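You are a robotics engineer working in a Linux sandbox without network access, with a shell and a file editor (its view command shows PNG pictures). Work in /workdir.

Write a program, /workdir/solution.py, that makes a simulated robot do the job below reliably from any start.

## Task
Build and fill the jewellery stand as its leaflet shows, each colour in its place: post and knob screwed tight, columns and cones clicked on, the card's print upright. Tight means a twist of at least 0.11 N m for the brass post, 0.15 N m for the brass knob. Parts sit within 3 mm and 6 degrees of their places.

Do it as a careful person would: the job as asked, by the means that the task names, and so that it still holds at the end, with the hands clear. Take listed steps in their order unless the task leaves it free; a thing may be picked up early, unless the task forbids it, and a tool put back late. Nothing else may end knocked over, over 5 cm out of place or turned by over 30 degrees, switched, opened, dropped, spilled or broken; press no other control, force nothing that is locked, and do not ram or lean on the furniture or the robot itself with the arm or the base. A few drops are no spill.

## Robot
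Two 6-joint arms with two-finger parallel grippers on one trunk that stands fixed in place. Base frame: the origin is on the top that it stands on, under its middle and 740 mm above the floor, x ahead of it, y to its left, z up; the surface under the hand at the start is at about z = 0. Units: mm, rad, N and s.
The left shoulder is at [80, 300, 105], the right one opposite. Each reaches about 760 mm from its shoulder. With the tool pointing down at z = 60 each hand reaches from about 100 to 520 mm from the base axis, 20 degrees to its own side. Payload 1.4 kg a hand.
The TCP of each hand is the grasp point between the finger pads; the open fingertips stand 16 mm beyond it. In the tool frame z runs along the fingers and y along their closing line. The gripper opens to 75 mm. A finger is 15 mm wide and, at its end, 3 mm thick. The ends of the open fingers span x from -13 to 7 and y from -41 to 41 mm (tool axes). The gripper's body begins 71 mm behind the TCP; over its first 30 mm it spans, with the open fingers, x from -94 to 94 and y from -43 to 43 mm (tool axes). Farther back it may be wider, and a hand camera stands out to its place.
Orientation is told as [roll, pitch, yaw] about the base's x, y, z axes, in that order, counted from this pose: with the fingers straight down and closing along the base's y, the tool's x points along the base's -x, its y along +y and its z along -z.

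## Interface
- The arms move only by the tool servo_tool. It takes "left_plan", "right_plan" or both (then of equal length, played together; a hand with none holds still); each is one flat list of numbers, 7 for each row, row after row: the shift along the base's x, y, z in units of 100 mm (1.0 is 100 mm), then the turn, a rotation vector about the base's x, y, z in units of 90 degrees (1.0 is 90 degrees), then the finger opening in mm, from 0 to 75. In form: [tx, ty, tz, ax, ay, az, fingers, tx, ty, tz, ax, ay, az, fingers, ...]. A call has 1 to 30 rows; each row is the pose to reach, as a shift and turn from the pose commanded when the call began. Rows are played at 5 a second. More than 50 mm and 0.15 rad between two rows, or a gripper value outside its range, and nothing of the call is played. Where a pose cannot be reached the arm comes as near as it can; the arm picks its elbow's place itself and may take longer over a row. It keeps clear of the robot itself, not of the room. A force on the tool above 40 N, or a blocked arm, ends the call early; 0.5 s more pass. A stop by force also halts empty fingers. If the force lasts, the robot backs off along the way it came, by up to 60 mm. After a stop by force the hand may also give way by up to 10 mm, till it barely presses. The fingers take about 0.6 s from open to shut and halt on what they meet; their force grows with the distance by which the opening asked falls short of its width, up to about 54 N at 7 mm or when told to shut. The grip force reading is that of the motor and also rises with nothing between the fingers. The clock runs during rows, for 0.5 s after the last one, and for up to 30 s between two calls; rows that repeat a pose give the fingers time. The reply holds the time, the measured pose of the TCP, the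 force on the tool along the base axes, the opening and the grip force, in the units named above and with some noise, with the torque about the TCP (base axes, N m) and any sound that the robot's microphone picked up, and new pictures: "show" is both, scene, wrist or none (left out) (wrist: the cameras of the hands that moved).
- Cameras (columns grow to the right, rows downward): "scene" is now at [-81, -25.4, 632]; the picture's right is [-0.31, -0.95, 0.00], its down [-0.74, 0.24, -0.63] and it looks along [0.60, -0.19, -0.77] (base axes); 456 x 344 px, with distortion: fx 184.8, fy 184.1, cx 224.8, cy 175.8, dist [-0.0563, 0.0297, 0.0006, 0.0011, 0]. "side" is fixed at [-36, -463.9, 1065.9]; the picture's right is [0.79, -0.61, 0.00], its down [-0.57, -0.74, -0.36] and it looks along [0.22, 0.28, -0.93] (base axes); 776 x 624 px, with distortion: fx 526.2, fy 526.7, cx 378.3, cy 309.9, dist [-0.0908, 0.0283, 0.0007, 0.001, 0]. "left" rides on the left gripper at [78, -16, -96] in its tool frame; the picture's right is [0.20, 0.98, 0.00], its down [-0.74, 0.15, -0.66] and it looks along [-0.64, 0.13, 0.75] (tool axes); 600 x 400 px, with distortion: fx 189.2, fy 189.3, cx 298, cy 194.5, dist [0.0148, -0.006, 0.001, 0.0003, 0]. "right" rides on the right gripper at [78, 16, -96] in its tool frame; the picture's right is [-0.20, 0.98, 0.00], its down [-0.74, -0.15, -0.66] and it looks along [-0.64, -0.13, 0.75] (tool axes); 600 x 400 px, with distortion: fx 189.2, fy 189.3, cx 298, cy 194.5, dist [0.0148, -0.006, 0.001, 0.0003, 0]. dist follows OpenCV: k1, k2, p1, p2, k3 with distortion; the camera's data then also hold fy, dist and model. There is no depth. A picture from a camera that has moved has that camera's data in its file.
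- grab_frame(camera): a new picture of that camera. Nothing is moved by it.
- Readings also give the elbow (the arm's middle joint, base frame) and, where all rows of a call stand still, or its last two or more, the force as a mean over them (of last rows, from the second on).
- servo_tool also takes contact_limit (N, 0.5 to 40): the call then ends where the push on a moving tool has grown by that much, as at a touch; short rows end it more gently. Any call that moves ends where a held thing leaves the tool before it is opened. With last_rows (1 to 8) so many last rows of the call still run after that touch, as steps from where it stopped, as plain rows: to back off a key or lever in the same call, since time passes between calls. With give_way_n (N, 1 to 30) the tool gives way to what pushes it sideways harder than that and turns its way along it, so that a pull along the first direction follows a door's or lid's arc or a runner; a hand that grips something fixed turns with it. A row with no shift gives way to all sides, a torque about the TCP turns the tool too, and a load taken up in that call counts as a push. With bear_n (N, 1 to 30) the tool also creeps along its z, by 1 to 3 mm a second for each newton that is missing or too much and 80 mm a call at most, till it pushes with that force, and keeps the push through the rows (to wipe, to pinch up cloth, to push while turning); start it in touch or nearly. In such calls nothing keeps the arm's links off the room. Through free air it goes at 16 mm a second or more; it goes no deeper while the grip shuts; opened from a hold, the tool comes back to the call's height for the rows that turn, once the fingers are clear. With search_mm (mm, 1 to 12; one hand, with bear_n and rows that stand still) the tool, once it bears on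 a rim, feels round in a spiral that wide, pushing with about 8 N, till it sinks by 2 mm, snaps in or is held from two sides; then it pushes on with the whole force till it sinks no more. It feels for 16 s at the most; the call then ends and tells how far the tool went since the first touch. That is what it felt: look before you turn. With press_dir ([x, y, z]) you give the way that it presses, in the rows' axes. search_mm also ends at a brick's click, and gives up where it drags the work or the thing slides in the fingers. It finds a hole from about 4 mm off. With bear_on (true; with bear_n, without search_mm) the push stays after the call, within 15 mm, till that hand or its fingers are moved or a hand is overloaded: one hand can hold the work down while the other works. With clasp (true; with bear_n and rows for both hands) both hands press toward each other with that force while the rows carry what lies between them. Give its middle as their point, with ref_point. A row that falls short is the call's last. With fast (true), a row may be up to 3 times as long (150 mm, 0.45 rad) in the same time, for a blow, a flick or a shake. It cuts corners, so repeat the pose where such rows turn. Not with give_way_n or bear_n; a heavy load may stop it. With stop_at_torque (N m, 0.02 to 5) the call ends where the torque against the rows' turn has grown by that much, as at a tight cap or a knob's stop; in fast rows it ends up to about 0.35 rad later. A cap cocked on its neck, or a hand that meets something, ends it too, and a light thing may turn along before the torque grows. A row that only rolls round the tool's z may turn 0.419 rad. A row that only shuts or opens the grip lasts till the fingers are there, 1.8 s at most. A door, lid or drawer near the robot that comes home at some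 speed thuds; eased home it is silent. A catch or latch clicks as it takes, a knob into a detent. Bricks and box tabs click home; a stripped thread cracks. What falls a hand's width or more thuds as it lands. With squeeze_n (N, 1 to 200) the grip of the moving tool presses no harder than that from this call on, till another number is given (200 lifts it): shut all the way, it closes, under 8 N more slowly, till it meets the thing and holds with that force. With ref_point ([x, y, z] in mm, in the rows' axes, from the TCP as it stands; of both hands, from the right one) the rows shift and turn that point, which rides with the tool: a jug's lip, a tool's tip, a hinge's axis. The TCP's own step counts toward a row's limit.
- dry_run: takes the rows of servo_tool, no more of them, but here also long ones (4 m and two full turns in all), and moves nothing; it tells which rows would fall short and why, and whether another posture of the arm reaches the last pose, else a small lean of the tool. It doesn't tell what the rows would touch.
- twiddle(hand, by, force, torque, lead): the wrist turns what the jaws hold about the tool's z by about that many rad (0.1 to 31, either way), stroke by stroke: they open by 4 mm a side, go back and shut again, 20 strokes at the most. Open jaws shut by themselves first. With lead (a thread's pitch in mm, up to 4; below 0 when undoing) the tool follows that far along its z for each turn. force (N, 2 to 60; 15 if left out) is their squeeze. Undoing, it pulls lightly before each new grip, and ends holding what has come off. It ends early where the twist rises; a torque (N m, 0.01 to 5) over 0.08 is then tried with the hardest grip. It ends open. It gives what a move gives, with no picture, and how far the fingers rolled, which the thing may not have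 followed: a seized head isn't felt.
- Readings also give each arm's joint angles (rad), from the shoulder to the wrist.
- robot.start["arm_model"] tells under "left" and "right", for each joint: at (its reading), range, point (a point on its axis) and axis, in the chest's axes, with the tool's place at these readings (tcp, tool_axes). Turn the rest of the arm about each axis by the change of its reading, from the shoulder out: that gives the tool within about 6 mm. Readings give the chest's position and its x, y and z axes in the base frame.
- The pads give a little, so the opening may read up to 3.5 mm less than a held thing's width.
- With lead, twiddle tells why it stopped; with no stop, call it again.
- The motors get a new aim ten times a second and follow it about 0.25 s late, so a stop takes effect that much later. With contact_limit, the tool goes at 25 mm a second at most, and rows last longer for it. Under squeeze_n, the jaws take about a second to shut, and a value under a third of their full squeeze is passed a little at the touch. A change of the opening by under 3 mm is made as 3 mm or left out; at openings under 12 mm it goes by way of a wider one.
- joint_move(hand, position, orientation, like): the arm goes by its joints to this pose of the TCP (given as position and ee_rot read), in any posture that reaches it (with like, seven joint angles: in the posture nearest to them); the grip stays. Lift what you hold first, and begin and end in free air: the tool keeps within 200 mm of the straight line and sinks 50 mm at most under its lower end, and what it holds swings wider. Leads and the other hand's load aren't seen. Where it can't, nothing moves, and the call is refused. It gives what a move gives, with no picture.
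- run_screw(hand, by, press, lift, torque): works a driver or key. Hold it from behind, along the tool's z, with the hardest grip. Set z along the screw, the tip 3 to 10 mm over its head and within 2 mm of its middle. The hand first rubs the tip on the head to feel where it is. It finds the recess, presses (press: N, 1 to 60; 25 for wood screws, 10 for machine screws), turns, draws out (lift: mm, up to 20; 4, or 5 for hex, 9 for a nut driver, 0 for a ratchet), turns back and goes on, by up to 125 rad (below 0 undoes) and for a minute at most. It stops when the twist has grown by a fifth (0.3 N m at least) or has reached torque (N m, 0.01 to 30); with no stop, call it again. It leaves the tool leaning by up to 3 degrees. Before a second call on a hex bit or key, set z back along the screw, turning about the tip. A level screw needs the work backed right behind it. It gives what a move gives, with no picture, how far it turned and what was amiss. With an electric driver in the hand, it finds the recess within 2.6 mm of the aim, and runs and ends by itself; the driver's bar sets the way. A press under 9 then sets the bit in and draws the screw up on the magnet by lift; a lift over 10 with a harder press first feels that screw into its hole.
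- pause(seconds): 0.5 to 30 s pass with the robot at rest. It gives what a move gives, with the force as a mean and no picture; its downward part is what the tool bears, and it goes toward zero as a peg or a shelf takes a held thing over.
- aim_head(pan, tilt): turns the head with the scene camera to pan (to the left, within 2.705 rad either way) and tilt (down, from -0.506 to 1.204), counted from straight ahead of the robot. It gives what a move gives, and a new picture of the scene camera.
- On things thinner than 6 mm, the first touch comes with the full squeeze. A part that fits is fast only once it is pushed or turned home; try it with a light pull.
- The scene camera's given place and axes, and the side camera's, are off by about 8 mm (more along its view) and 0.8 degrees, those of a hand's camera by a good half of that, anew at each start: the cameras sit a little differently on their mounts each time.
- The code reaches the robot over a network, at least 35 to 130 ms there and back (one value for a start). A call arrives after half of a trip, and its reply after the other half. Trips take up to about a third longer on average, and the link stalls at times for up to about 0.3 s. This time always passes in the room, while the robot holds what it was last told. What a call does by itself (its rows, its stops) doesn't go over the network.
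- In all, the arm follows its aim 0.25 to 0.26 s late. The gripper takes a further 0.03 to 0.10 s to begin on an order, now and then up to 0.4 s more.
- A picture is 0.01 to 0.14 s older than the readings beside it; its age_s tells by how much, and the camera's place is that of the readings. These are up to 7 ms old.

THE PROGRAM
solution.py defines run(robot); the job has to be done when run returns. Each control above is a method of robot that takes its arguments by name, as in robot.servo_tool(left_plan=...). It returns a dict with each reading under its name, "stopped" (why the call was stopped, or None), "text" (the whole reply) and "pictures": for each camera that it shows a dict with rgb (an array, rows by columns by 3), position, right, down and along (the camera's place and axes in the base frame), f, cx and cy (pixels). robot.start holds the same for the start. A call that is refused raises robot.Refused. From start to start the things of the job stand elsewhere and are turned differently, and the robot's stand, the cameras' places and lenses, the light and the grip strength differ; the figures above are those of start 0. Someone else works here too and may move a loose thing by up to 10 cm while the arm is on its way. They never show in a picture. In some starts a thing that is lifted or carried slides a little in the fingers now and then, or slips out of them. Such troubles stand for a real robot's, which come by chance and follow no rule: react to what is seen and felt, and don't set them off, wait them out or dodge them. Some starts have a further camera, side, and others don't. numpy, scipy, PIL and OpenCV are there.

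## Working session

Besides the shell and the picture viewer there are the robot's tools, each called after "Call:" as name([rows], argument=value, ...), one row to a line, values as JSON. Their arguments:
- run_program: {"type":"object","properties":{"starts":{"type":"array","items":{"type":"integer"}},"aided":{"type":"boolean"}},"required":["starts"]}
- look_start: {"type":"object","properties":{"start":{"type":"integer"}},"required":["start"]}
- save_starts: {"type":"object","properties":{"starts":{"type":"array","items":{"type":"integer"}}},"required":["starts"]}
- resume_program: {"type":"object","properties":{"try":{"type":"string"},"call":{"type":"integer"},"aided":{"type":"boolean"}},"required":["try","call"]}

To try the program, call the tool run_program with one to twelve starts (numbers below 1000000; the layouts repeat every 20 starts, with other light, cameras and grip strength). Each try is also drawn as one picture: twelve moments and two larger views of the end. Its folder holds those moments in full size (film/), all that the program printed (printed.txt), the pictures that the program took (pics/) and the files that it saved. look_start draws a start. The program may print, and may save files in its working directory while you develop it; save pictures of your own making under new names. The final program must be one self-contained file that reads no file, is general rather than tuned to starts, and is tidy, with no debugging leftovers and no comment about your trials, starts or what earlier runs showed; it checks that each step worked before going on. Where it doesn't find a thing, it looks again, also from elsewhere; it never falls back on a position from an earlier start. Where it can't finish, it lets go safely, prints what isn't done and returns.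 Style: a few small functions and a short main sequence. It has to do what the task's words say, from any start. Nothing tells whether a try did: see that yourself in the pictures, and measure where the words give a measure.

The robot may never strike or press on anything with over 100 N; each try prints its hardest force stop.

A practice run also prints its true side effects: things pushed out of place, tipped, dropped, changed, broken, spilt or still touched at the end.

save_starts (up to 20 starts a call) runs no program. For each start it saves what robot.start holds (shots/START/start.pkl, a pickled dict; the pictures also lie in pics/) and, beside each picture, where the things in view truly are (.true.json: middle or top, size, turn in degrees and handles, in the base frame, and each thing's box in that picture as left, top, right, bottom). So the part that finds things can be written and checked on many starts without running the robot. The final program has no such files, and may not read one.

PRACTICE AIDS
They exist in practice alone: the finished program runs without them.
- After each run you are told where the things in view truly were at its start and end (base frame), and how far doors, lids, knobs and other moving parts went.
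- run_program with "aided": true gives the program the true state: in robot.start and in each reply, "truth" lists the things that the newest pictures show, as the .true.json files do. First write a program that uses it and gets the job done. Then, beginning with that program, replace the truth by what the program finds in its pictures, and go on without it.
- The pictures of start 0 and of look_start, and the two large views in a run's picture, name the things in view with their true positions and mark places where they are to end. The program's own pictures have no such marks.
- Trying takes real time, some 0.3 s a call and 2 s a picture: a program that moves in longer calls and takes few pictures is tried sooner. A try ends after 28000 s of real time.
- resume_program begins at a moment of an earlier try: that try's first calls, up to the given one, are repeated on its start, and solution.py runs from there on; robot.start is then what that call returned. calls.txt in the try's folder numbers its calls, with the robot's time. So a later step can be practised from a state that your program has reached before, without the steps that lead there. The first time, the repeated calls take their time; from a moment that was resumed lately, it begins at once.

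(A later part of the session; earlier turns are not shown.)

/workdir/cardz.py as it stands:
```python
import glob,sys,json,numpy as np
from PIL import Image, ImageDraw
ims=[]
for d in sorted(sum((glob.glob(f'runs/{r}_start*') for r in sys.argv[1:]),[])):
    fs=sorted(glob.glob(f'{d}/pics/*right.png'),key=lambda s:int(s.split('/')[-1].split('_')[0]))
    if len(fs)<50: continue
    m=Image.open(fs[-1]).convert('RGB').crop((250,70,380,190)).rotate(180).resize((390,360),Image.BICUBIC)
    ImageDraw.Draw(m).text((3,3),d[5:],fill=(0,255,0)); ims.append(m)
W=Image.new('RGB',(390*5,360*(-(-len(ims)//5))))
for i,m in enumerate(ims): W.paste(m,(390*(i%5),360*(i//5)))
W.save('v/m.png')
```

```bash
cd /workdir && cp -r src src_036 && cat final.sh && ./final.sh && wc solution.py && head -60 solution.py
```

```text
#!/bin/bash
# builds the stripped program
cd /workdir
cat src/[a-z]_*.py | grep -v '#D$' > ${1:-solution.py}
python3 -m py_compile ${1:-solution.py} && python3 lint.py ${1:-solution.py}
unused import numpy
undefined np
unused arg outline step
1922 lines; longest [(141, 158), (131, 1807), (131, 1045), (129, 264), (128, 1622), (128, 1396), (128, 1216), (128, 1084), (128, 1008), (128, 265), (128, 258), (127, 1870)]
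 1921 12492 97088 solution.py
"""Builds and fills the jewellery stand.

The arms' readings are a few degrees off, so each arm first calibrates itself
against the marble base. Every part is then found, gripped and set down by
fitting its known outline to the pictures of the hand camera.
Lengths are in mm, angles in rad. A pose is (position, rotation matrix).
"""
import contextlib
import functools
import itertools

import cv2
import numpy as np
from scipy.linalg import block_diag
from scipy.spatial.transform import Rotation

UP = np.array([0.0, 0.0, 1.0])
EYE = np.eye(3)
ORIGIN = (np.zeros(3), EYE)


class Trouble(Exception):
    """A step did not work."""


# ---------------------------------------------------------------- geometry

def vec(*values):
    return np.array(values, float)


def unit(v):
    return v / (np.linalg.norm(v, axis=-1, keepdims=True) + 1e-12)


def rot(rotvec):
    return cv2.Rodrigues(np.asarray(rotvec, float))[0]


def rotvec(R):
    return Rotation.from_matrix(R).as_rotvec()


def about(axis, angle):
    """Rotation matrices about coordinate axis 0, 1 or 2, for an angle or an array of them."""
    c, s = np.cos(angle), np.sin(angle)
    i, j = (axis + 1) % 3, (axis + 2) % 3
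    R = np.zeros(np.shape(angle) + (3, 3))
    R[..., axis, axis] = 1
    R[..., i, i], R[..., j, j], R[..., j, i], R[..., i, j] = c, c, s, -s
    return R


def wrap(angle):
    return (angle + np.pi) % (2 * np.pi) - np.pi


def compose(a, b):
    return a[0] + a[1] @ b[0], a[1] @ b[1]
```

```bash
cd /workdir; ls
```

```text
D.pkl
Derr.pkl
F.pkl
G.pkl
V.pkl
__pycache__
an.py
an1.py
an2.py
an3.py
an4.py
an5.py
an6.py
an7.py
an8.py
an8a.txt
an8b.txt
an9.py
base0.py
base1.py
bench.py
body.py
build.sh
calls.py
cam.py
cardt.py
cardu.py
cardv.py
cardviews.pkl
cardz.py
dev.py
dev_tail.py
devlog.py
e1.py
e2.py
e3.py
e4.py
e5.py
e6.py
ed.py
eng.py
err1.py
final.sh
fing.py
fr.py
fr2.py
hull.py
kin.py
leaf.py
lg.sh
lib.py
lib0.py
lib_015.py
lint.py
lp.py
mont.py
mount.pkl
p1.py
pics
replay.py
runs
sf.py
shapefit.py
shots
solution.py
src
src_015
src_017
src_020
src_024
src_026
src_030
src_032
src_036
src_old3
start0
sv.py
sv2.py
sv3.py
t1.py
t10.py
t11.py
t12.py
t13.py
t14.py
t15.py
t16.py
t17.py
t2.py
t20.py
t21.py
t22.py
t23.py
t24.py
t3.py
t4.py
t5.py
t6.py
t7.py
t8.py
t9.py
t_plan.py
v
vw.py
x1.py
x10.py
x11.py
x12.py
x13.py
x14.py
x15.py
x16.py
x17.py
x2.py
x2b.py
x3.py
x4.py
x4b.py
x5.py
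x6.py
x7.py
x8.py
x9.py
```

```bash
cd /workdir; grep -n "print(\|open(\|pickle\|truth\|dbg\|#D\|trial\|run 0" solution.py; diff -r src_032 src | head -300
```

```text
539:def seek(view, pieces, pose, doubt, gaps=(6, 4, 2.5, 1.5), trials=1200):
544:        changes = rng.normal(size=(trials, 6)) @ root.T * 0.45 ** stage
1754:def read_print(view, pose):
1771:    slant, title = read_print(view, compose(base, step.piece.pose))
1919:        print(f"Stopped: {trouble}. Not done: {', '.join(step.piece.name for step in steps)}.")
diff -r src_032/b_shapes.py src/b_shapes.py
235a236
>         self.fast = False     # whether it is fixed to the base, and must not be lifted again
diff -r src_032/d_arm.py src/d_arm.py
74c74,75
<         self.errors, self.opening, self.clicks = ARM_ERRORS, 75, 0
---
>         self.errors, self.opening = ARM_ERRORS, 75
>         self.clicked = False    # whether a click was heard since it last took something
88c89
<         self.clicks += "snap" in reply["text"]
---
>         self.clicked |= "snap" in reply["text"]
161a163,164
>             if reply[self.side + "_force"][2] > 3 * TOUCH and difference(forward(self.angles), forward(at))[2] > 6:
>                 raise Trouble("something holds the hand up")
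diff -r src_032/f_cell.py src/f_cell.py
19a20,26
> def cap_at_foot(view, column):
>     """Whether a column is fitted the wrong way round, so that its brass cap shows where its foot is to be."""
>     face = apply(column.pose, list(itertools.product((-8, 0, 8), (-8, 0, 8), [0])))
>     facing = unit(column.pose[0] - view.pose[0]) @ column.pose[1][:, 2] > 0.3
>     return facing and sample(view.likeness("brass"), view.project(face)).mean() > 0.2
> 
> 
49c56
<         part.origin, part.dropped, part.found, arm.held = arm.origin, dropped, not dropped, None
---
>         part.origin, part.dropped, part.found, part.fast, arm.held = arm.origin, dropped, not dropped, arm.clicked, None
208c215
<         if (np.clip(thing.middle[:2], *TABLE) != thing.middle[:2]).any():
---
>         if (np.clip(thing.middle[:2], *TABLE) != thing.middle[:2]).any() or thing.shape is COLUMN and cap_at_foot(view, thing):
diff -r src_032/g_hand.py src/g_hand.py
115c115,118
<     fit, wide = Fit(view, [arm.gripped], tool, near, cell.things()), locate(view, [arm.gripped], tool, far, cell.things())
---
>     fit = Fit(view, [arm.gripped], tool, near, cell.things())
>     sunk = (0, 14, 28) if fit.share < 0.8 and arm.held.shape in (POST, COLUMN, CONE) else (0,)
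>     wide = max((locate(view, [arm.gripped], lifted(tool, -depth), far, cell.things()) for depth in sunk),
>                key=lambda other: other.share * other.matched[0])
118c121
<     say("  held", fit.matched, fit.open, axes.T @ fit.change * SC, "SLID" * int(slid), wide.matched, axes.T @ wide.change * SC, "w", arm.width) #D
---
>     say("  held", fit.matched, fit.open, axes.T @ fit.change * SC, "SLID" * int(slid), wide.matched, axes.T @ difference(wide.pose, tool) * SC, "w", arm.width) #D
123c126
<     return slid * np.linalg.norm(wide.change[:3]), (wide if slid else fit).share
---
>     return slid * np.linalg.norm(wide.pose[0] - tool[0]), (wide if slid else fit).share
174c177
<     arm.origin = thing.pose
---
>     arm.origin, arm.clicked = thing.pose, False
179c182,195
< def pick(cell, step):
---
> def make_room(cell, thing):
>     """Sets aside the nearest loose part that stands close by a fallen thing; tells whether there was one."""
>     options = [(part.things()[0].distance(thing.middle), part, step) for part in cell.loose for step in leaflet_steps()
>                if part.found and part.pieces[0].name == step.piece.name and not part.things()[0].fallen]
>     gap, part, step = min(options, key=lambda option: option[0], default=(np.inf, None, None))
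>     say("room", gap, step and step.piece.name) #D
>     if gap < 70:
>         pick(cell, step, part)
>         if cell.arm.held:
>             set_aside(cell)
>     return gap < 70
> 
> 
> def pick(cell, step, part):
184d199
<     part = cell.find(step.piece.name)
193a209,210
>         if thing.fallen and make_room(cell, thing):
>             return
238c255,258
<     """Stands the held part on a free spot of the table that is handy for the right arm."""
---
>     """Stands the held part on a free spot of the table that is handy for the right arm.
> 
>     If this grip cannot turn it far enough up, it is laid crosswise, where the hand can take it either way round.
>     """
241c261
<     gaps = np.min([thing.distance(spots + UP * 5) for thing in things], 0) - held.shape.radius
---
>     gaps = np.min([thing.distance(spots + UP * 5) - 30 * thing.fallen for thing in things], 0) - held.shape.radius
247c267,268
<         poses = [resting_pose(held, spot, yaw) for yaw in np.radians(np.arange(0, 360, 15))]
---
>         turns = np.radians((90, 270) if resting_lean(held)[1] > 0.7 else np.arange(0, 360, 15))
>         poses = [resting_pose(held, spot, yaw) for yaw in np.arctan2(*(spot - arm.foot)[1::-1]) + turns]
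diff -r src_032/h_steps.py src/h_steps.py
49c49
<     for _ in range(8):
---
>     for _ in range(10):
51c51
<             pick(cell, step)
---
>             pick(cell, step, cell.find(step.piece.name))
92c92
<         if height < step.rest + min(0.5 * (step.peg - step.rest), 4):
---
>         if arm.clicked or height < step.rest + min(0.5 * (step.peg - step.rest), 4):
95c95
<             if np.linalg.norm(level(off)) < 5:
---
>             if arm.clicked or np.linalg.norm(level(off)) < 5:
144,145c144,145
< def click_on(arm, stance, clicks):
<     """Presses the held part down, harder and harder, till the arm has heard more clicks or it withstands a light pull."""
---
> def click_on(arm, stance):
>     """Presses the held part down, harder and harder, till it is heard to click or withstands a light pull."""
148c148
<         if arm.clicks == clicks:
---
>         if not arm.clicked:
151c151
<     if arm.clicks == clicks:
---
>     if not arm.clicked:
155a156
>         arm.clicked = True
163d163
<     clicks = cell.right.clicks
165c165
<         click_on(cell.right, engage(cell, step, stance), clicks)
---
>         click_on(cell.right, engage(cell, step, stance))
286,287c286,287
<     loose = step.rest if step.fastening == THREAD else 0
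<     if not (cell.part_at(step.piece) and in_place(cell, step, loose)):
---
>     loose, part = step.rest * (step.fastening == THREAD), cell.part_at(step.piece)
>     if not (part and (part.fast or in_place(cell, step, loose))):
294a295
>         cell.part_at(step.piece).fast = True
diff -r src_032/z_main.py src/z_main.py
6c6
<     """Stops pushing, notices a part that has slipped out, opens a hand that holds no loose part and lifts it."""
---
>     """Stops pushing, notices a part that has slipped out or clicked on, opens a hand that holds no loose part and lifts it."""
9,11c9,11
<     if arm.held and arm.width < 0.8:
<         say("DROPPED", arm.held.name, arm.pose[0]) #D
<         cell.give_back(arm, dropped=True)
---
>     if arm.held and (arm.clicked or arm.width < 0.8):
>         say("DROPPED", arm.held.name, arm.pose[0], arm.clicked) #D
>         cell.give_back(arm, dropped=not arm.clicked)
```

Call:
run_program(starts=[160,161,162,163,164,165,166,167,168,169])

```text
start 160: the program ran to its end; ended at 1694 s after 1079 calls; force stops 0; side effects: none; picture: runs/037_start160/film.png
truly, at the start (base frame, mm): marble base middle [284.0, -228.0, 19.0], turned -83.0 degrees; red bangle middle [440.0, -31.0, 8.0], turned -179.0 degrees; yellow bangle middle [246.0, -14.0, 8.0], turned 174.0 degrees; green bangle middle [348.0, 115.0, 8.0], turned -167.0 degrees; blue bangle middle [155.0, 117.0, 8.0], turned 171.0 degrees; white bangle middle [536.0, 25.0, 8.0], turned 177.0 degrees; purple bangle middle [351.0, 21.0, 8.0], turned 177.0 degrees; gold ring middle [272.0, 124.0, 5.0], turned 162.0 degrees; pink ring middle [446.0, 106.0, 5.0], turned 150.0 degrees; teal ring middle [152.0, 208.0, 5.0], turned -168.0 degrees; trinket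 dish middle [305.0, -525.0, 8.0], turned -170.0 degrees; price card middle [164.0, -647.0, 31.0], turned -117.0 degrees; bangle column middle [446.0, -439.0, 41.0], turned -54.0 degrees; bangle column middle [391.0, -604.0, 41.0], turned -88.0 degrees; ring cone middle [155.0, -427.0, 22.0], turned -103.0 degrees; ring cone middle [311.0, -429.0, 22.0], turned -114.0 degrees
truly, at the end (base frame, mm): marble base middle [284.0, -228.0, 19.0], turned -83.0 degrees; red bangle middle [305.0, -126.0, 26.0], turned -149.0 degrees; yellow bangle middle [306.0, -124.0, 42.0], turned 174.0 degrees; green bangle middle [305.0, -124.0, 58.0], turned 130.0 degrees; blue bangle middle [331.0, -322.0, 26.0], turned 67.0 degrees; white bangle middle [333.0, -322.0, 42.0], turned 145.0 degrees; purple bangle middle [331.0, -321.0, 58.0], turned 102.0 degrees; gold ring middle [221.0, -125.0, 35.0], turned 128.0 degrees; pink ring middle [227.0, -181.0, 35.0], turned 71.0 degrees; teal ring middle [236.0, -234.0, 35.0], turned 126.0 degrees; trinket dish middle [323.0, -223.0, 116.0], turned -110.0 degrees; price card middle [243.0, -329.0, 41.0], turned -83.0 degrees; bangle column middle [306.0, -124.0, 59.0], turned 21.0 degrees; bangle column middle [332.0, -322.0, 59.0], turned 47.0 degrees; ring cone middle [221.0, -125.0, 40.0], turned 46.0 degrees; ring cone middle [235.0, -234.0, 40.0], turned 7.0 degrees

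start 161: the program ran to its end; ended at 1671 s after 1085 calls; force stops 0; side effects: none; picture: runs/037_start161/film.png
truly, at the start (base frame, mm): marble base middle [306.0, -234.0, 19.0], turned -99.0 degrees; red bangle middle [435.0, 6.0, 8.0], turned 177.0 degrees; yellow bangle middle [249.0, 8.0, 8.0], turned -176.0 degrees; green bangle middle [351.0, 113.0, 8.0], turned -170.0 degrees; blue bangle middle [251.0, 119.0, 8.0], turned 172.0 degrees; white bangle middle [454.0, 155.0, 8.0], turned -179.0 degrees; purple bangle middle [345.0, 7.0, 8.0], turned -179.0 degrees; gold ring middle [270.0, 233.0, 5.0], turned 166.0 degrees; pink ring middle [491.0, 81.0, 5.0], turned -177.0 degrees; teal ring middle [127.0, 72.0, 5.0], turned -167.0 degrees; trinket dish middle [352.0, -512.0, 8.0], turned -158.0 degrees; price card middle [364.0, -662.0, 31.0], turned -85.0 degrees; bangle column middle [447.0, -445.0, 41.0], turned -105.0 degrees; bangle column middle [473.0, -536.0, 41.0], turned -85.0 degrees; ring cone middle [166.0, -424.0, 22.0], turned -104.0 degrees; ring cone middle [297.0, -431.0, 22.0], turned -101.0 degrees
truly, at the end (base frame, mm): marble base middle [306.0, -234.0, 19.0], turned -99.0 degrees; red bangle middle [355.0, -141.0, 26.0], turned 114.0 degrees; yellow bangle middle [356.0, -140.0, 42.0], turned -176.0 degrees; green bangle middle [356.0, -142.0, 58.0], turned 112.0 degrees; blue bangle middle [325.0, -337.0, 26.0], turned 19.0 degrees; white bangle middle [322.0, -337.0, 42.0], turned 0.0 degrees; purple bangle middle [323.0, -336.0, 58.0], turned 76.0 degrees; gold ring middle [274.0, -117.0, 35.0], turned 71.0 degrees; pink ring middle [268.0, -172.0, 35.0], turned 133.0 degrees; teal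 ring middle [258.0, -225.0, 35.0], turned -168.0 degrees; trinket dish middle [345.0, -241.0, 116.0], turned -113.0 degrees; price card middle [236.0, -319.0, 41.0], turned 81.0 degrees; bangle column middle [357.0, -141.0, 59.0], turned -60.0 degrees; bangle column middle [324.0, -338.0, 59.0], turned 19.0 degrees; ring cone middle [275.0, -117.0, 40.0], turned 32.0 degrees; ring cone middle [257.0, -226.0, 40.0], turned 2.0 degrees

start 162: the program ran to its end; ended at 1796 s after 1174 calls; force stops 0; side effects: none; picture: runs/037_start162/film.png
truly, at the start (base frame, mm): marble base middle [328.0, -236.0, 19.0], turned -73.0 degrees; red bangle middle [496.0, 6.0, 8.0], turned 174.0 degrees; yellow bangle middle [207.0, 5.0, 8.0], turned -163.0 degrees; green bangle middle [359.0, 114.0, 8.0], turned -180.0 degrees; blue bangle middle [212.0, 112.0, 8.0], turned 175.0 degrees; white bangle middle [463.0, 116.0, 8.0], turned -159.0 degrees; purple bangle middle [318.0, 5.0, 8.0], turned -166.0 degrees; gold ring middle [297.0, 196.0, 5.0], turned -169.0 degrees; pink ring middle [390.0, 234.0, 5.0], turned -171.0 degrees; teal ring middle [210.0, 230.0, 5.0], turned 180.0 degrees; trinket dish middle [349.0, -510.0, 8.0], turned -162.0 degrees; price card middle [182.0, -661.0, 31.0], turned -53.0 degrees; bangle column middle [438.0, -447.0, 41.0], turned -86.0 degrees; bangle column middle [446.0, -546.0, 41.0], turned -116.0 degrees; ring cone middle [218.0, -448.0, 22.0], turned -101.0 degrees; ring cone middle [305.0, -435.0, 22.0], turned -90.0 degrees
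truly, at the end (base frame, mm): marble base middle [328.0, -236.0, 19.0], turned -73.0 degrees; red bangle middle [331.0, -131.0, 26.0], turned 65.0 degrees; yellow bangle middle [333.0, -131.0, 42.0], turned -148.0 degrees; green bangle middle [331.0, -132.0, 58.0], turned 120.0 degrees; blue bangle middle [389.0, -321.0, 26.0], turned 65.0 degrees; white bangle middle [391.0, -322.0, 42.0], turned 49.0 degrees; purple bangle middle [389.0, -320.0, 58.0], turned 119.0 degrees; gold ring middle [250.0, -145.0, 35.0], turned 136.0 degrees; pink ring middle [264.0, -197.0, 35.0], turned 79.0 degrees; teal ring middle [282.0, -251.0, 35.0], turned -68.0 degrees; trinket dish middle [366.0, -225.0, 116.0], turned -117.0 degrees; price card middle [303.0, -344.0, 41.0], turned -73.0 degrees; bangle column middle [390.0, -322.0, 59.0], turned -101.0 degrees; bangle column middle [332.0, -131.0, 59.0], turned -10.0 degrees; ring cone middle [248.0, -146.0, 40.0], turned 34.0 degrees; ring cone middle [264.0, -198.0, 40.0], turned 60.0 degrees

start 163: the program ran to its end; ended at 1602 s after 1009 calls; force stops 0; side effects: none; picture: runs/037_start163/film.png
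truly, at the start (base frame, mm): marble base middle [329.0, -227.0, 19.0], turned -88.0 degrees; red bangle middle [444.0, 10.0, 8.0], turned 178.0 degrees; yellow bangle middle [166.0, -68.0, 8.0], turned 145.0 degrees; green bangle middle [356.0, 108.0, 8.0], turned -172.0 degrees; blue bangle middle [130.0, 104.0, 8.0], turned 153.0 degrees; white bangle middle [561.0, 68.0, 8.0], turned -172.0 degrees; purple bangle middle [325.0, 5.0, 8.0], turned 150.0 degrees; gold ring middle [315.0, 181.0, 5.0], turned -161.0 degrees; pink ring middle [353.0, 226.0, 5.0], turned -177.0 degrees; teal ring middle [232.0, 75.0, 5.0], turned 175.0 degrees; trinket dish middle [363.0, -514.0, 8.0], turned -180.0 degrees; price card middle [342.0, -629.0, 31.0], turned -107.0 degrees; bangle column middle [456.0, -467.0, 41.0], turned -92.0 degrees; bangle column middle [534.0, -518.0, 41.0], turned -55.0 degrees; ring cone middle [202.0, -375.0, 22.0], turned -76.0 degrees; ring cone middle [321.0, -412.0, 22.0], turned -93.0 degrees
truly, at the end (base frame, mm): marble base middle [329.0, -228.0, 19.0], turned -88.0 degrees; red bangle middle [361.0, -125.0, 26.0], turned 99.0 degrees; yellow bangle middle [362.0, -125.0, 42.0], turned 146.0 degrees; green bangle middle [360.0, -126.0, 58.0], turned 125.0 degrees; blue bangle middle [368.0, -326.0, 26.0], turned 49.0 degrees; white bangle middle [366.0, -326.0, 42.0], turned 66.0 degrees; purple bangle middle [367.0, -325.0, 58.0], turned 59.0 degrees; gold ring middle [275.0, -120.0, 35.0], turned 132.0 degrees; pink ring middle [277.0, -175.0, 35.0], turned 70.0 degrees; teal ring middle [281.0, -229.0, 35.0], turned -156.0 degrees; trinket dish middle [369.0, -227.0, 116.0], turned -105.0 degrees; price card middle [278.0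, -324.0, 41.0], turned -88.0 degrees; bangle column middle [361.0, -126.0, 59.0], turned -17.0 degrees; bangle column middle [367.0, -326.0, 59.0], turned -69.0 degrees; ring cone middle [276.0, -119.0, 40.0], turned 44.0 degrees; ring cone middle [278.0, -174.0, 40.0], turned 41.0 degrees

start 164: the program ran to its end; ended at 1763 s after 1254 calls; force stops 0; side effects: none; picture: runs/037_start164/film.png
truly, at the start (base frame, mm): marble base middle [330.0, -241.0, 19.0], turned -80.0 degrees; red bangle middle [486.0, 3.0, 8.0], turned -159.0 degrees; yellow bangle middle [179.0, -26.0, 8.0], turned 177.0 degrees; green bangle middle [350.0, 104.0, 8.0], turned -176.0 degrees; blue bangle middle [252.0, 96.0, 8.0], turned 179.0 degrees; white bangle middle [459.0, 130.0, 8.0], turned 163.0 degrees; purple bangle middle [356.0, -15.0, 8.0], turned 174.0 degrees; gold ring middle [388.0, 233.0, 5.0], turned 164.0 degrees; pink ring middle [328.0, 220.0, 5.0], turned -176.0 degrees; teal ring middle [169.0, 173.0, 5.0], turned -145.0 degrees; trinket dish middle [315.0, -521.0, 8.0], turned 159.0 degrees; price card middle [281.0, -639.0, 31.0], turned -110.0 degrees; bangle column middle [450.0, -445.0, 41.0], turned -90.0 degrees; bangle column middle [431.0, -581.0, 41.0], turned -67.0 degrees; ring cone middle [134.0, -326.0, 22.0], turned -74.0 degrees; ring cone middle [282.0, -435.0, 22.0], turned -91.0 degrees
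truly, at the end (base frame, mm): marble base middle [330.0, -241.0, 19.0], turned -80.0 degrees; red bangle middle [347.0, -138.0, 26.0], turned 139.0 degrees; yellow bangle middle [348.0, -138.0, 42.0], turned 177.0 degrees; green bangle middle [347.0, -138.0, 58.0], turned 121.0 degrees; blue bangle middle [381.0, -333.0, 26.0], turned 89.0 degrees; white bangle middle [382.0, -333.0, 42.0], turned 10.0 degrees; purple bangle middle [380.0, -332.0, 58.0], turned 99.0 degrees; gold ring middle [264.0, -140.0, 35.0], turned 100.0 degrees; pink ring middle [273.0, -195.0, 35.0], turned 86.0 degrees; teal ring middle [283.0, -250.0, 35.0], turned 91.0 degrees; trinket dish middle [369.0, -235.0, 116.0], turned -139.0 degrees; price card middle [292.0, -344.0, 41.0], turned -80.0 degrees; bangle column middle [348.0, -137.0, 59.0], turned -15.0 degrees; bangle column middle [382.0, -334.0, 59.0], turned 67.0 degrees; ring cone middle [281.0, -250.0, 40.0], turned -21.0 degrees; ring cone middle [272.0, -196.0, 40.0], turned 58.0 degrees

start 165: the program ran to its end; ended at 1527 s after 971 calls; force stops 0; side effects: none; picture: runs/037_start165/film.png
truly, at the start (base frame, mm): marble base middle [311.0, -228.0, 19.0], turned -74.0 degrees; red bangle middle [464.0, 9.0, 8.0], turned -178.0 degrees; yellow bangle middle [106.0, -114.0, 8.0], turned 160.0 degrees; green bangle middle [347.0, 111.0, 8.0], turned 175.0 degrees; blue bangle middle [221.0, 7.0, 8.0], turned -145.0 degrees; white bangle middle [466.0, 122.0, 8.0], turned 174.0 degrees; purple bangle middle [346.0, 6.0, 8.0], turned -165.0 degrees; gold ring middle [283.0, 198.0, 5.0], turned 154.0 degrees; pink ring middle [244.0, 138.0, 5.0], turned -151.0 degrees; teal ring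 middle [179.0, 117.0, 5.0], turned 175.0 degrees; trinket dish middle [355.0, -535.0, 8.0], turned 141.0 degrees; price card middle [262.0, -669.0, 31.0], turned -96.0 degrees; bangle column middle [477.0, -446.0, 41.0], turned -114.0 degrees; bangle column middle [513.0, -529.0, 41.0], turned -69.0 degrees; ring cone middle [191.0, -436.0, 22.0], turned -60.0 degrees; ring cone middle [274.0, -440.0, 22.0], turned -87.0 degrees
truly, at the end (base frame, mm): marble base middle [311.0, -228.0, 19.0], turned -74.0 degrees; red bangle middle [317.0, -123.0, 26.0], turned 119.0 degrees; yellow bangle middle [318.0, -122.0, 42.0], turned 130.0 degrees; green bangle middle [316.0, -123.0, 58.0], turned 127.0 degrees; blue bangle middle [372.0, -315.0, 26.0], turned 140.0 degrees; white bangle middle [371.0, -315.0, 42.0], turned 35.0 degrees; purple bangle middle [370.0, -313.0, 58.0], turned 120.0 degrees; gold ring middle [235.0, -136.0, 35.0], turned 105.0 degrees; pink ring middle [248.0, -190.0, 35.0], turned 146.0 degrees; teal ring middle [265.0, -242.0, 35.0], turned -151.0 degrees; trinket dish middle [349.0, -218.0, 116.0], turned -159.0 degrees; price card middle [284.0, -334.0, 41.0], turned -75.0 degrees; bangle column middle [371.0, -315.0, 59.0], turned -131.0 degrees; bangle column middle [317.0, -122.0, 59.0], turned -84.0 degrees; ring cone middle [233.0, -136.0, 40.0], turned 90.0 degrees; ring cone middle [248.0, -189.0, 40.0], turned -12.0 degrees

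start 166: the program ran to its end; ended at 1575 s after 986 calls; force stops 0; side effects: none; picture: runs/037_start166/film.png
truly, at the start (base frame, mm): marble base middle [297.0, -234.0, 19.0], turned -82.0 degrees; red bangle middle [439.0, -10.0, 8.0], turned 176.0 degrees; yellow bangle middle [117.0, -110.0, 8.0], turned -178.0 degrees; green bangle middle [225.0, -13.0, 8.0], turned -180.0 degrees; blue bangle middle [236.0, 102.0, 8.0], turned 175.0 degrees; white bangle middle [418.0, 102.0, 8.0], turned -148.0 degrees; purple bangle middle [319.0, -13.0, 8.0], turned 174.0 degrees; gold ring middle [322.0, 137.0, 5.0], turned -171.0 degrees; pink ring middle [447.0, 222.0, 5.0], turned 172.0 degrees; teal ring middle [149.0, 172.0, 5.0], turned 165.0 degrees; trinket dish middle [402.0, -510.0, 8.0], turned -173.0 degrees; price card middle [289.0, -632.0, 31.0], turned -98.0 degrees; bangle column middle [453.0, -336.0, 41.0], turned -68.0 degrees; bangle column middle [506.0, -543.0, 41.0], turned -108.0 degrees; ring cone middle [265.0, -482.0, 22.0], turned -110.0 degrees; ring cone middle [318.0, -435.0, 22.0], turned -64.0 degrees
truly, at the end (base frame, mm): marble base middle [298.0, -234.0, 19.0], turned -82.0 degrees; red bangle middle [320.0, -132.0, 26.0], turned -125.0 degrees; yellow bangle middle [319.0, -131.0, 42.0], turned 167.0 degrees; green bangle middle [319.0, -132.0, 58.0], turned -180.0 degrees; blue bangle middle [344.0, -328.0, 26.0], turned 70.0 degrees; white bangle middle [345.0, -328.0, 42.0], turned 88.0 degrees; purple bangle middle [345.0, -326.0, 58.0], turned 83.0 degrees; gold ring middle [235.0, -132.0, 35.0], turned 140.0 degrees; pink ring middle [242.0, -186.0, 35.0], turned 125.0 degrees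; teal ring middle [250.0, -241.0, 35.0], turned 128.0 degrees; trinket dish middle [337.0, -229.0, 116.0], turned -143.0 degrees; price card middle [256.0, -335.0, 41.0], turned -83.0 degrees; bangle column middle [346.0, -328.0, 59.0], turned -149.0 degrees; bangle column middle [319.0, -130.0, 59.0], turned -19.0 degrees; ring cone middle [241.0, -186.0, 40.0], turned 25.0 degrees; ring cone middle [233.0, -132.0, 40.0], turned 42.0 degrees

start 167: the program ran to its end; ended at 1738 s after 1075 calls; force stops 0; side effects: none; picture: runs/037_start167/film.png
truly, at the start (base frame, mm): marble base middle [317.0, -242.0, 19.0], turned -92.0 degrees; red bangle middle [446.0, -14.0, 8.0], turned 178.0 degrees; yellow bangle middle [118.0, -36.0, 8.0], turned 175.0 degrees; green bangle middle [352.0, 95.0, 8.0], turned 177.0 degrees; blue bangle middle [179.0, 84.0, 8.0], turned -169.0 degrees; white bangle middle [448.0, 121.0, 8.0], turned 171.0 degrees; purple bangle middle [311.0, -27.0, 8.0], turned 174.0 degrees; gold ring middle [298.0, 172.0, 5.0], turned 174.0 degrees; pink ring middle [397.0, 232.0, 5.0], turned 152.0 degrees; teal ring middle [140.0, 184.0, 5.0], turned -149.0 degrees; trinket dish middle [346.0, -504.0, 8.0], turned -178.0 degrees; price card middle [355.0, -627.0, 31.0], turned -117.0 degrees; bangle column middle [445.0, -444.0, 41.0], turned -77.0 degrees; bangle column middle [572.0, -454.0, 41.0], turned -101.0 degrees; ring cone middle [221.0, -446.0, 22.0], turned -53.0 degrees; ring cone middle [195.0, -349.0, 22.0], turned -98.0 degrees
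truly, at the end (base frame, mm): marble base middle [317.0, -242.0, 19.0], turned -92.0 degrees; red bangle middle [356.0, -145.0, 26.0], turned -137.0 degrees; yellow bangle middle [357.0, -145.0, 42.0], turned 145.0 degrees; green bangle middle [356.0, -143.0, 58.0], turned 100.0 degrees; blue bangle middle [347.0, -343.0, 26.0], turned 84.0 degrees; white bangle middle [348.0, -342.0, 42.0], turned -11.0 degrees; purple bangle middle [348.0, -342.0, 58.0], turned 84.0 degrees; gold ring middle [272.0, -130.0, 35.0], turned 109.0 degrees; pink ring middle [271.0, -184.0, 35.0], turned 86.0 degrees; teal ring middle [268.0, -240.0, 35.0], turned 160.0 degrees; trinket dish middle [357.0, -244.0, 116.0], turned -133.0 degrees; price card middle [258.0, -334.0, 41.0], turned -93.0 degrees; bangle column middle [357.0, -143.0, 59.0], turned -17.0 degrees; bangle column middle [348.0, -343.0, 59.0], turned -164.0 degrees; ring cone middle [270.0, -185.0, 40.0], turned 81.0 degrees; ring cone middle [272.0, -130.0, 40.0], turned -68.0 degrees

start 168: the program ran to its end; ended at 1671 s after 1044 calls; force stops 0; side effects: none; picture: runs/037_start168/film.png
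truly, at the start (base frame, mm): marble base middle [301.0, -236.0, 19.0], turned -85.0 degrees; red bangle middle [460.0, -107.0, 8.0], turned -178.0 degrees; yellow bangle middle [175.0, 10.0, 8.0], turned 171.0 degrees; green bangle middle [351.0, 122.0, 8.0], turned -168.0 degrees; blue bangle middle [231.0, 104.0, 8.0], turned 177.0 degrees; white bangle middle [512.0, 29.0, 8.0], turned 174.0 degrees; purple bangle middle [312.0, 6.0, 8.0], turned 173.0 degrees; gold ring middle [432.0, 131.0, 5.0], turned -141.0 degrees; pink ring middle [344.0, 237.0, 5.0], turned -161.0 degrees; teal ring middle [227.0, 220.0, 5.0], turned -167.0 degrees; trinket dish middle [364.0, -531.0, 8.0], turned 173.0 degrees; price card middle [298.0, -638.0, 31.0], turned -105.0 degrees; bangle column middle [451.0, -464.0, 41.0], turned -79.0 degrees; bangle column middle [458.0, -576.0, 41.0], turned -81.0 degrees; ring cone middle [279.0, -486.0, 22.0], turned -118.0 degrees; ring cone middle [226.0, -472.0, 22.0], turned -101.0 degrees
truly, at the end (base frame, mm): marble base middle [301.0, -236.0, 19.0], turned -85.0 degrees; red bangle middle [327.0, -134.0, 26.0], turned 137.0 degrees; yellow bangle middle [327.0, -134.0, 42.0], turned 156.0 degrees; green bangle middle [326.0, -133.0, 58.0], turned 114.0 degrees; blue bangle middle [344.0, -332.0, 26.0], turned 72.0 degrees; white bangle middle [345.0, -334.0, 42.0], turned 24.0 degrees; purple bangle middle [345.0, -332.0, 58.0], turned 84.0 degrees; gold ring middle [243.0, -131.0, 35.0], turned 140.0 degrees; pink ring middle [246.0, -186.0, 35.0], turned 86.0 degrees; teal ring middle [253.0, -240.0, 35.0], turned 127.0 degrees; trinket dish middle [341.0, -233.0, 116.0], turned -142.0 degrees; price card middle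 [254.0, -334.0, 41.0], turned -85.0 degrees; bangle column middle [327.0, -133.0, 59.0], turned -4.0 degrees; bangle column middle [344.0, -332.0, 59.0], turned 39.0 degrees; ring cone middle [251.0, -240.0, 40.0], turned 16.0 degrees; ring cone middle [242.0, -130.0, 40.0], turned -10.0 degrees

start 169: the program ran to its end; ended at 1721 s after 1292 calls; force stops 0; side effects: none; picture: runs/037_start169/film.png
truly, at the start (base frame, mm): marble base middle [299.0, -235.0, 19.0], turned -82.0 degrees; red bangle middle [445.0, -1.0, 8.0], turned -171.0 degrees; yellow bangle middle [230.0, 4.0, 8.0], turned -174.0 degrees; green bangle middle [351.0, 97.0, 8.0], turned 177.0 degrees; blue bangle middle [254.0, 124.0, 8.0], turned -174.0 degrees; white bangle middle [543.0, 86.0, 8.0], turned -167.0 degrees; purple bangle middle [346.0, -11.0, 8.0], turned 173.0 degrees; gold ring middle [425.0, 196.0, 5.0], turned 176.0 degrees; pink ring middle [331.0, 224.0, 5.0], turned 160.0 degrees; teal ring middle [129.0, 104.0, 5.0], turned 160.0 degrees; trinket dish middle [247.0, -544.0, 8.0], turned 159.0 degrees; price card middle [289.0, -665.0, 31.0], turned -121.0 degrees; bangle column middle [440.0, -453.0, 41.0], turned -103.0 degrees; bangle column middle [498.0, -527.0, 41.0], turned -94.0 degrees; ring cone middle [124.0, -391.0, 22.0], turned -101.0 degrees; ring cone middle [256.0, -450.0, 22.0], turned -76.0 degrees
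truly, at the end (base frame, mm): marble base middle [299.0, -235.0, 19.0], turned -82.0 degrees; red bangle middle [319.0, -131.0, 26.0], turned 112.0 degrees; yellow bangle middle [317.0, -131.0, 42.0], turned -174.0 degrees; green bangle middle [320.0, -130.0, 58.0], turned 100.0 degrees; blue bangle middle [348.0, -328.0, 26.0], turned 49.0 degrees; white bangle middle [349.0, -329.0, 42.0], turned 24.0 degrees; purple bangle middle [347.0, -328.0, 58.0], turned 84.0 degrees; gold ring middle [234.0, -134.0, 35.0], turned 96.0 degrees; pink ring middle [243.0, -186.0, 35.0], turned 94.0 degrees; teal ring middle [249.0, -242.0, 35.0], turned 85.0 degrees; trinket dish middle [338.0, -230.0, 116.0], turned -110.0 degrees; price card middle [259.0, -337.0, 41.0], turned -82.0 degrees; bangle column middle [348.0, -329.0, 59.0], turned -119.0 degrees; bangle column middle [319.0, -131.0, 59.0], turned -139.0 degrees; ring cone middle [234.0, -134.0, 40.0], turned -11.0 degrees; ring cone middle [250.0, -242.0, 40.0], turned 43.0 degrees
```

```bash
cd /workdir; cp solution.py final_037.py; for d in runs/037_start*; do echo "== $d"; cat $d/printed.txt; grep -c "held thing left" $d/calls.txt; grep -ci "thud\|crack" $d/calls.txt; done; ls runs/037_start160; head -5 runs/037_start160/calls.txt; python3 cardz.py 037
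```

```text
== runs/037_start160
0
0
== runs/037_start161
0
0
== runs/037_start162
0
0
== runs/037_start163
0
0
== runs/037_start164
0
0
== runs/037_start165
0
0
== runs/037_start166
0
0
== runs/037_start167
0
0
== runs/037_start168
0
0
== runs/037_start169
0
0
calls.txt
film
film.png
pics
printed.txt
solution.py
1 1.4 s servo_tool
2 2.8 s servo_tool
3 3.9 s aim_head
4 7.0 s dry_run
5 8.5 s servo_tool
```

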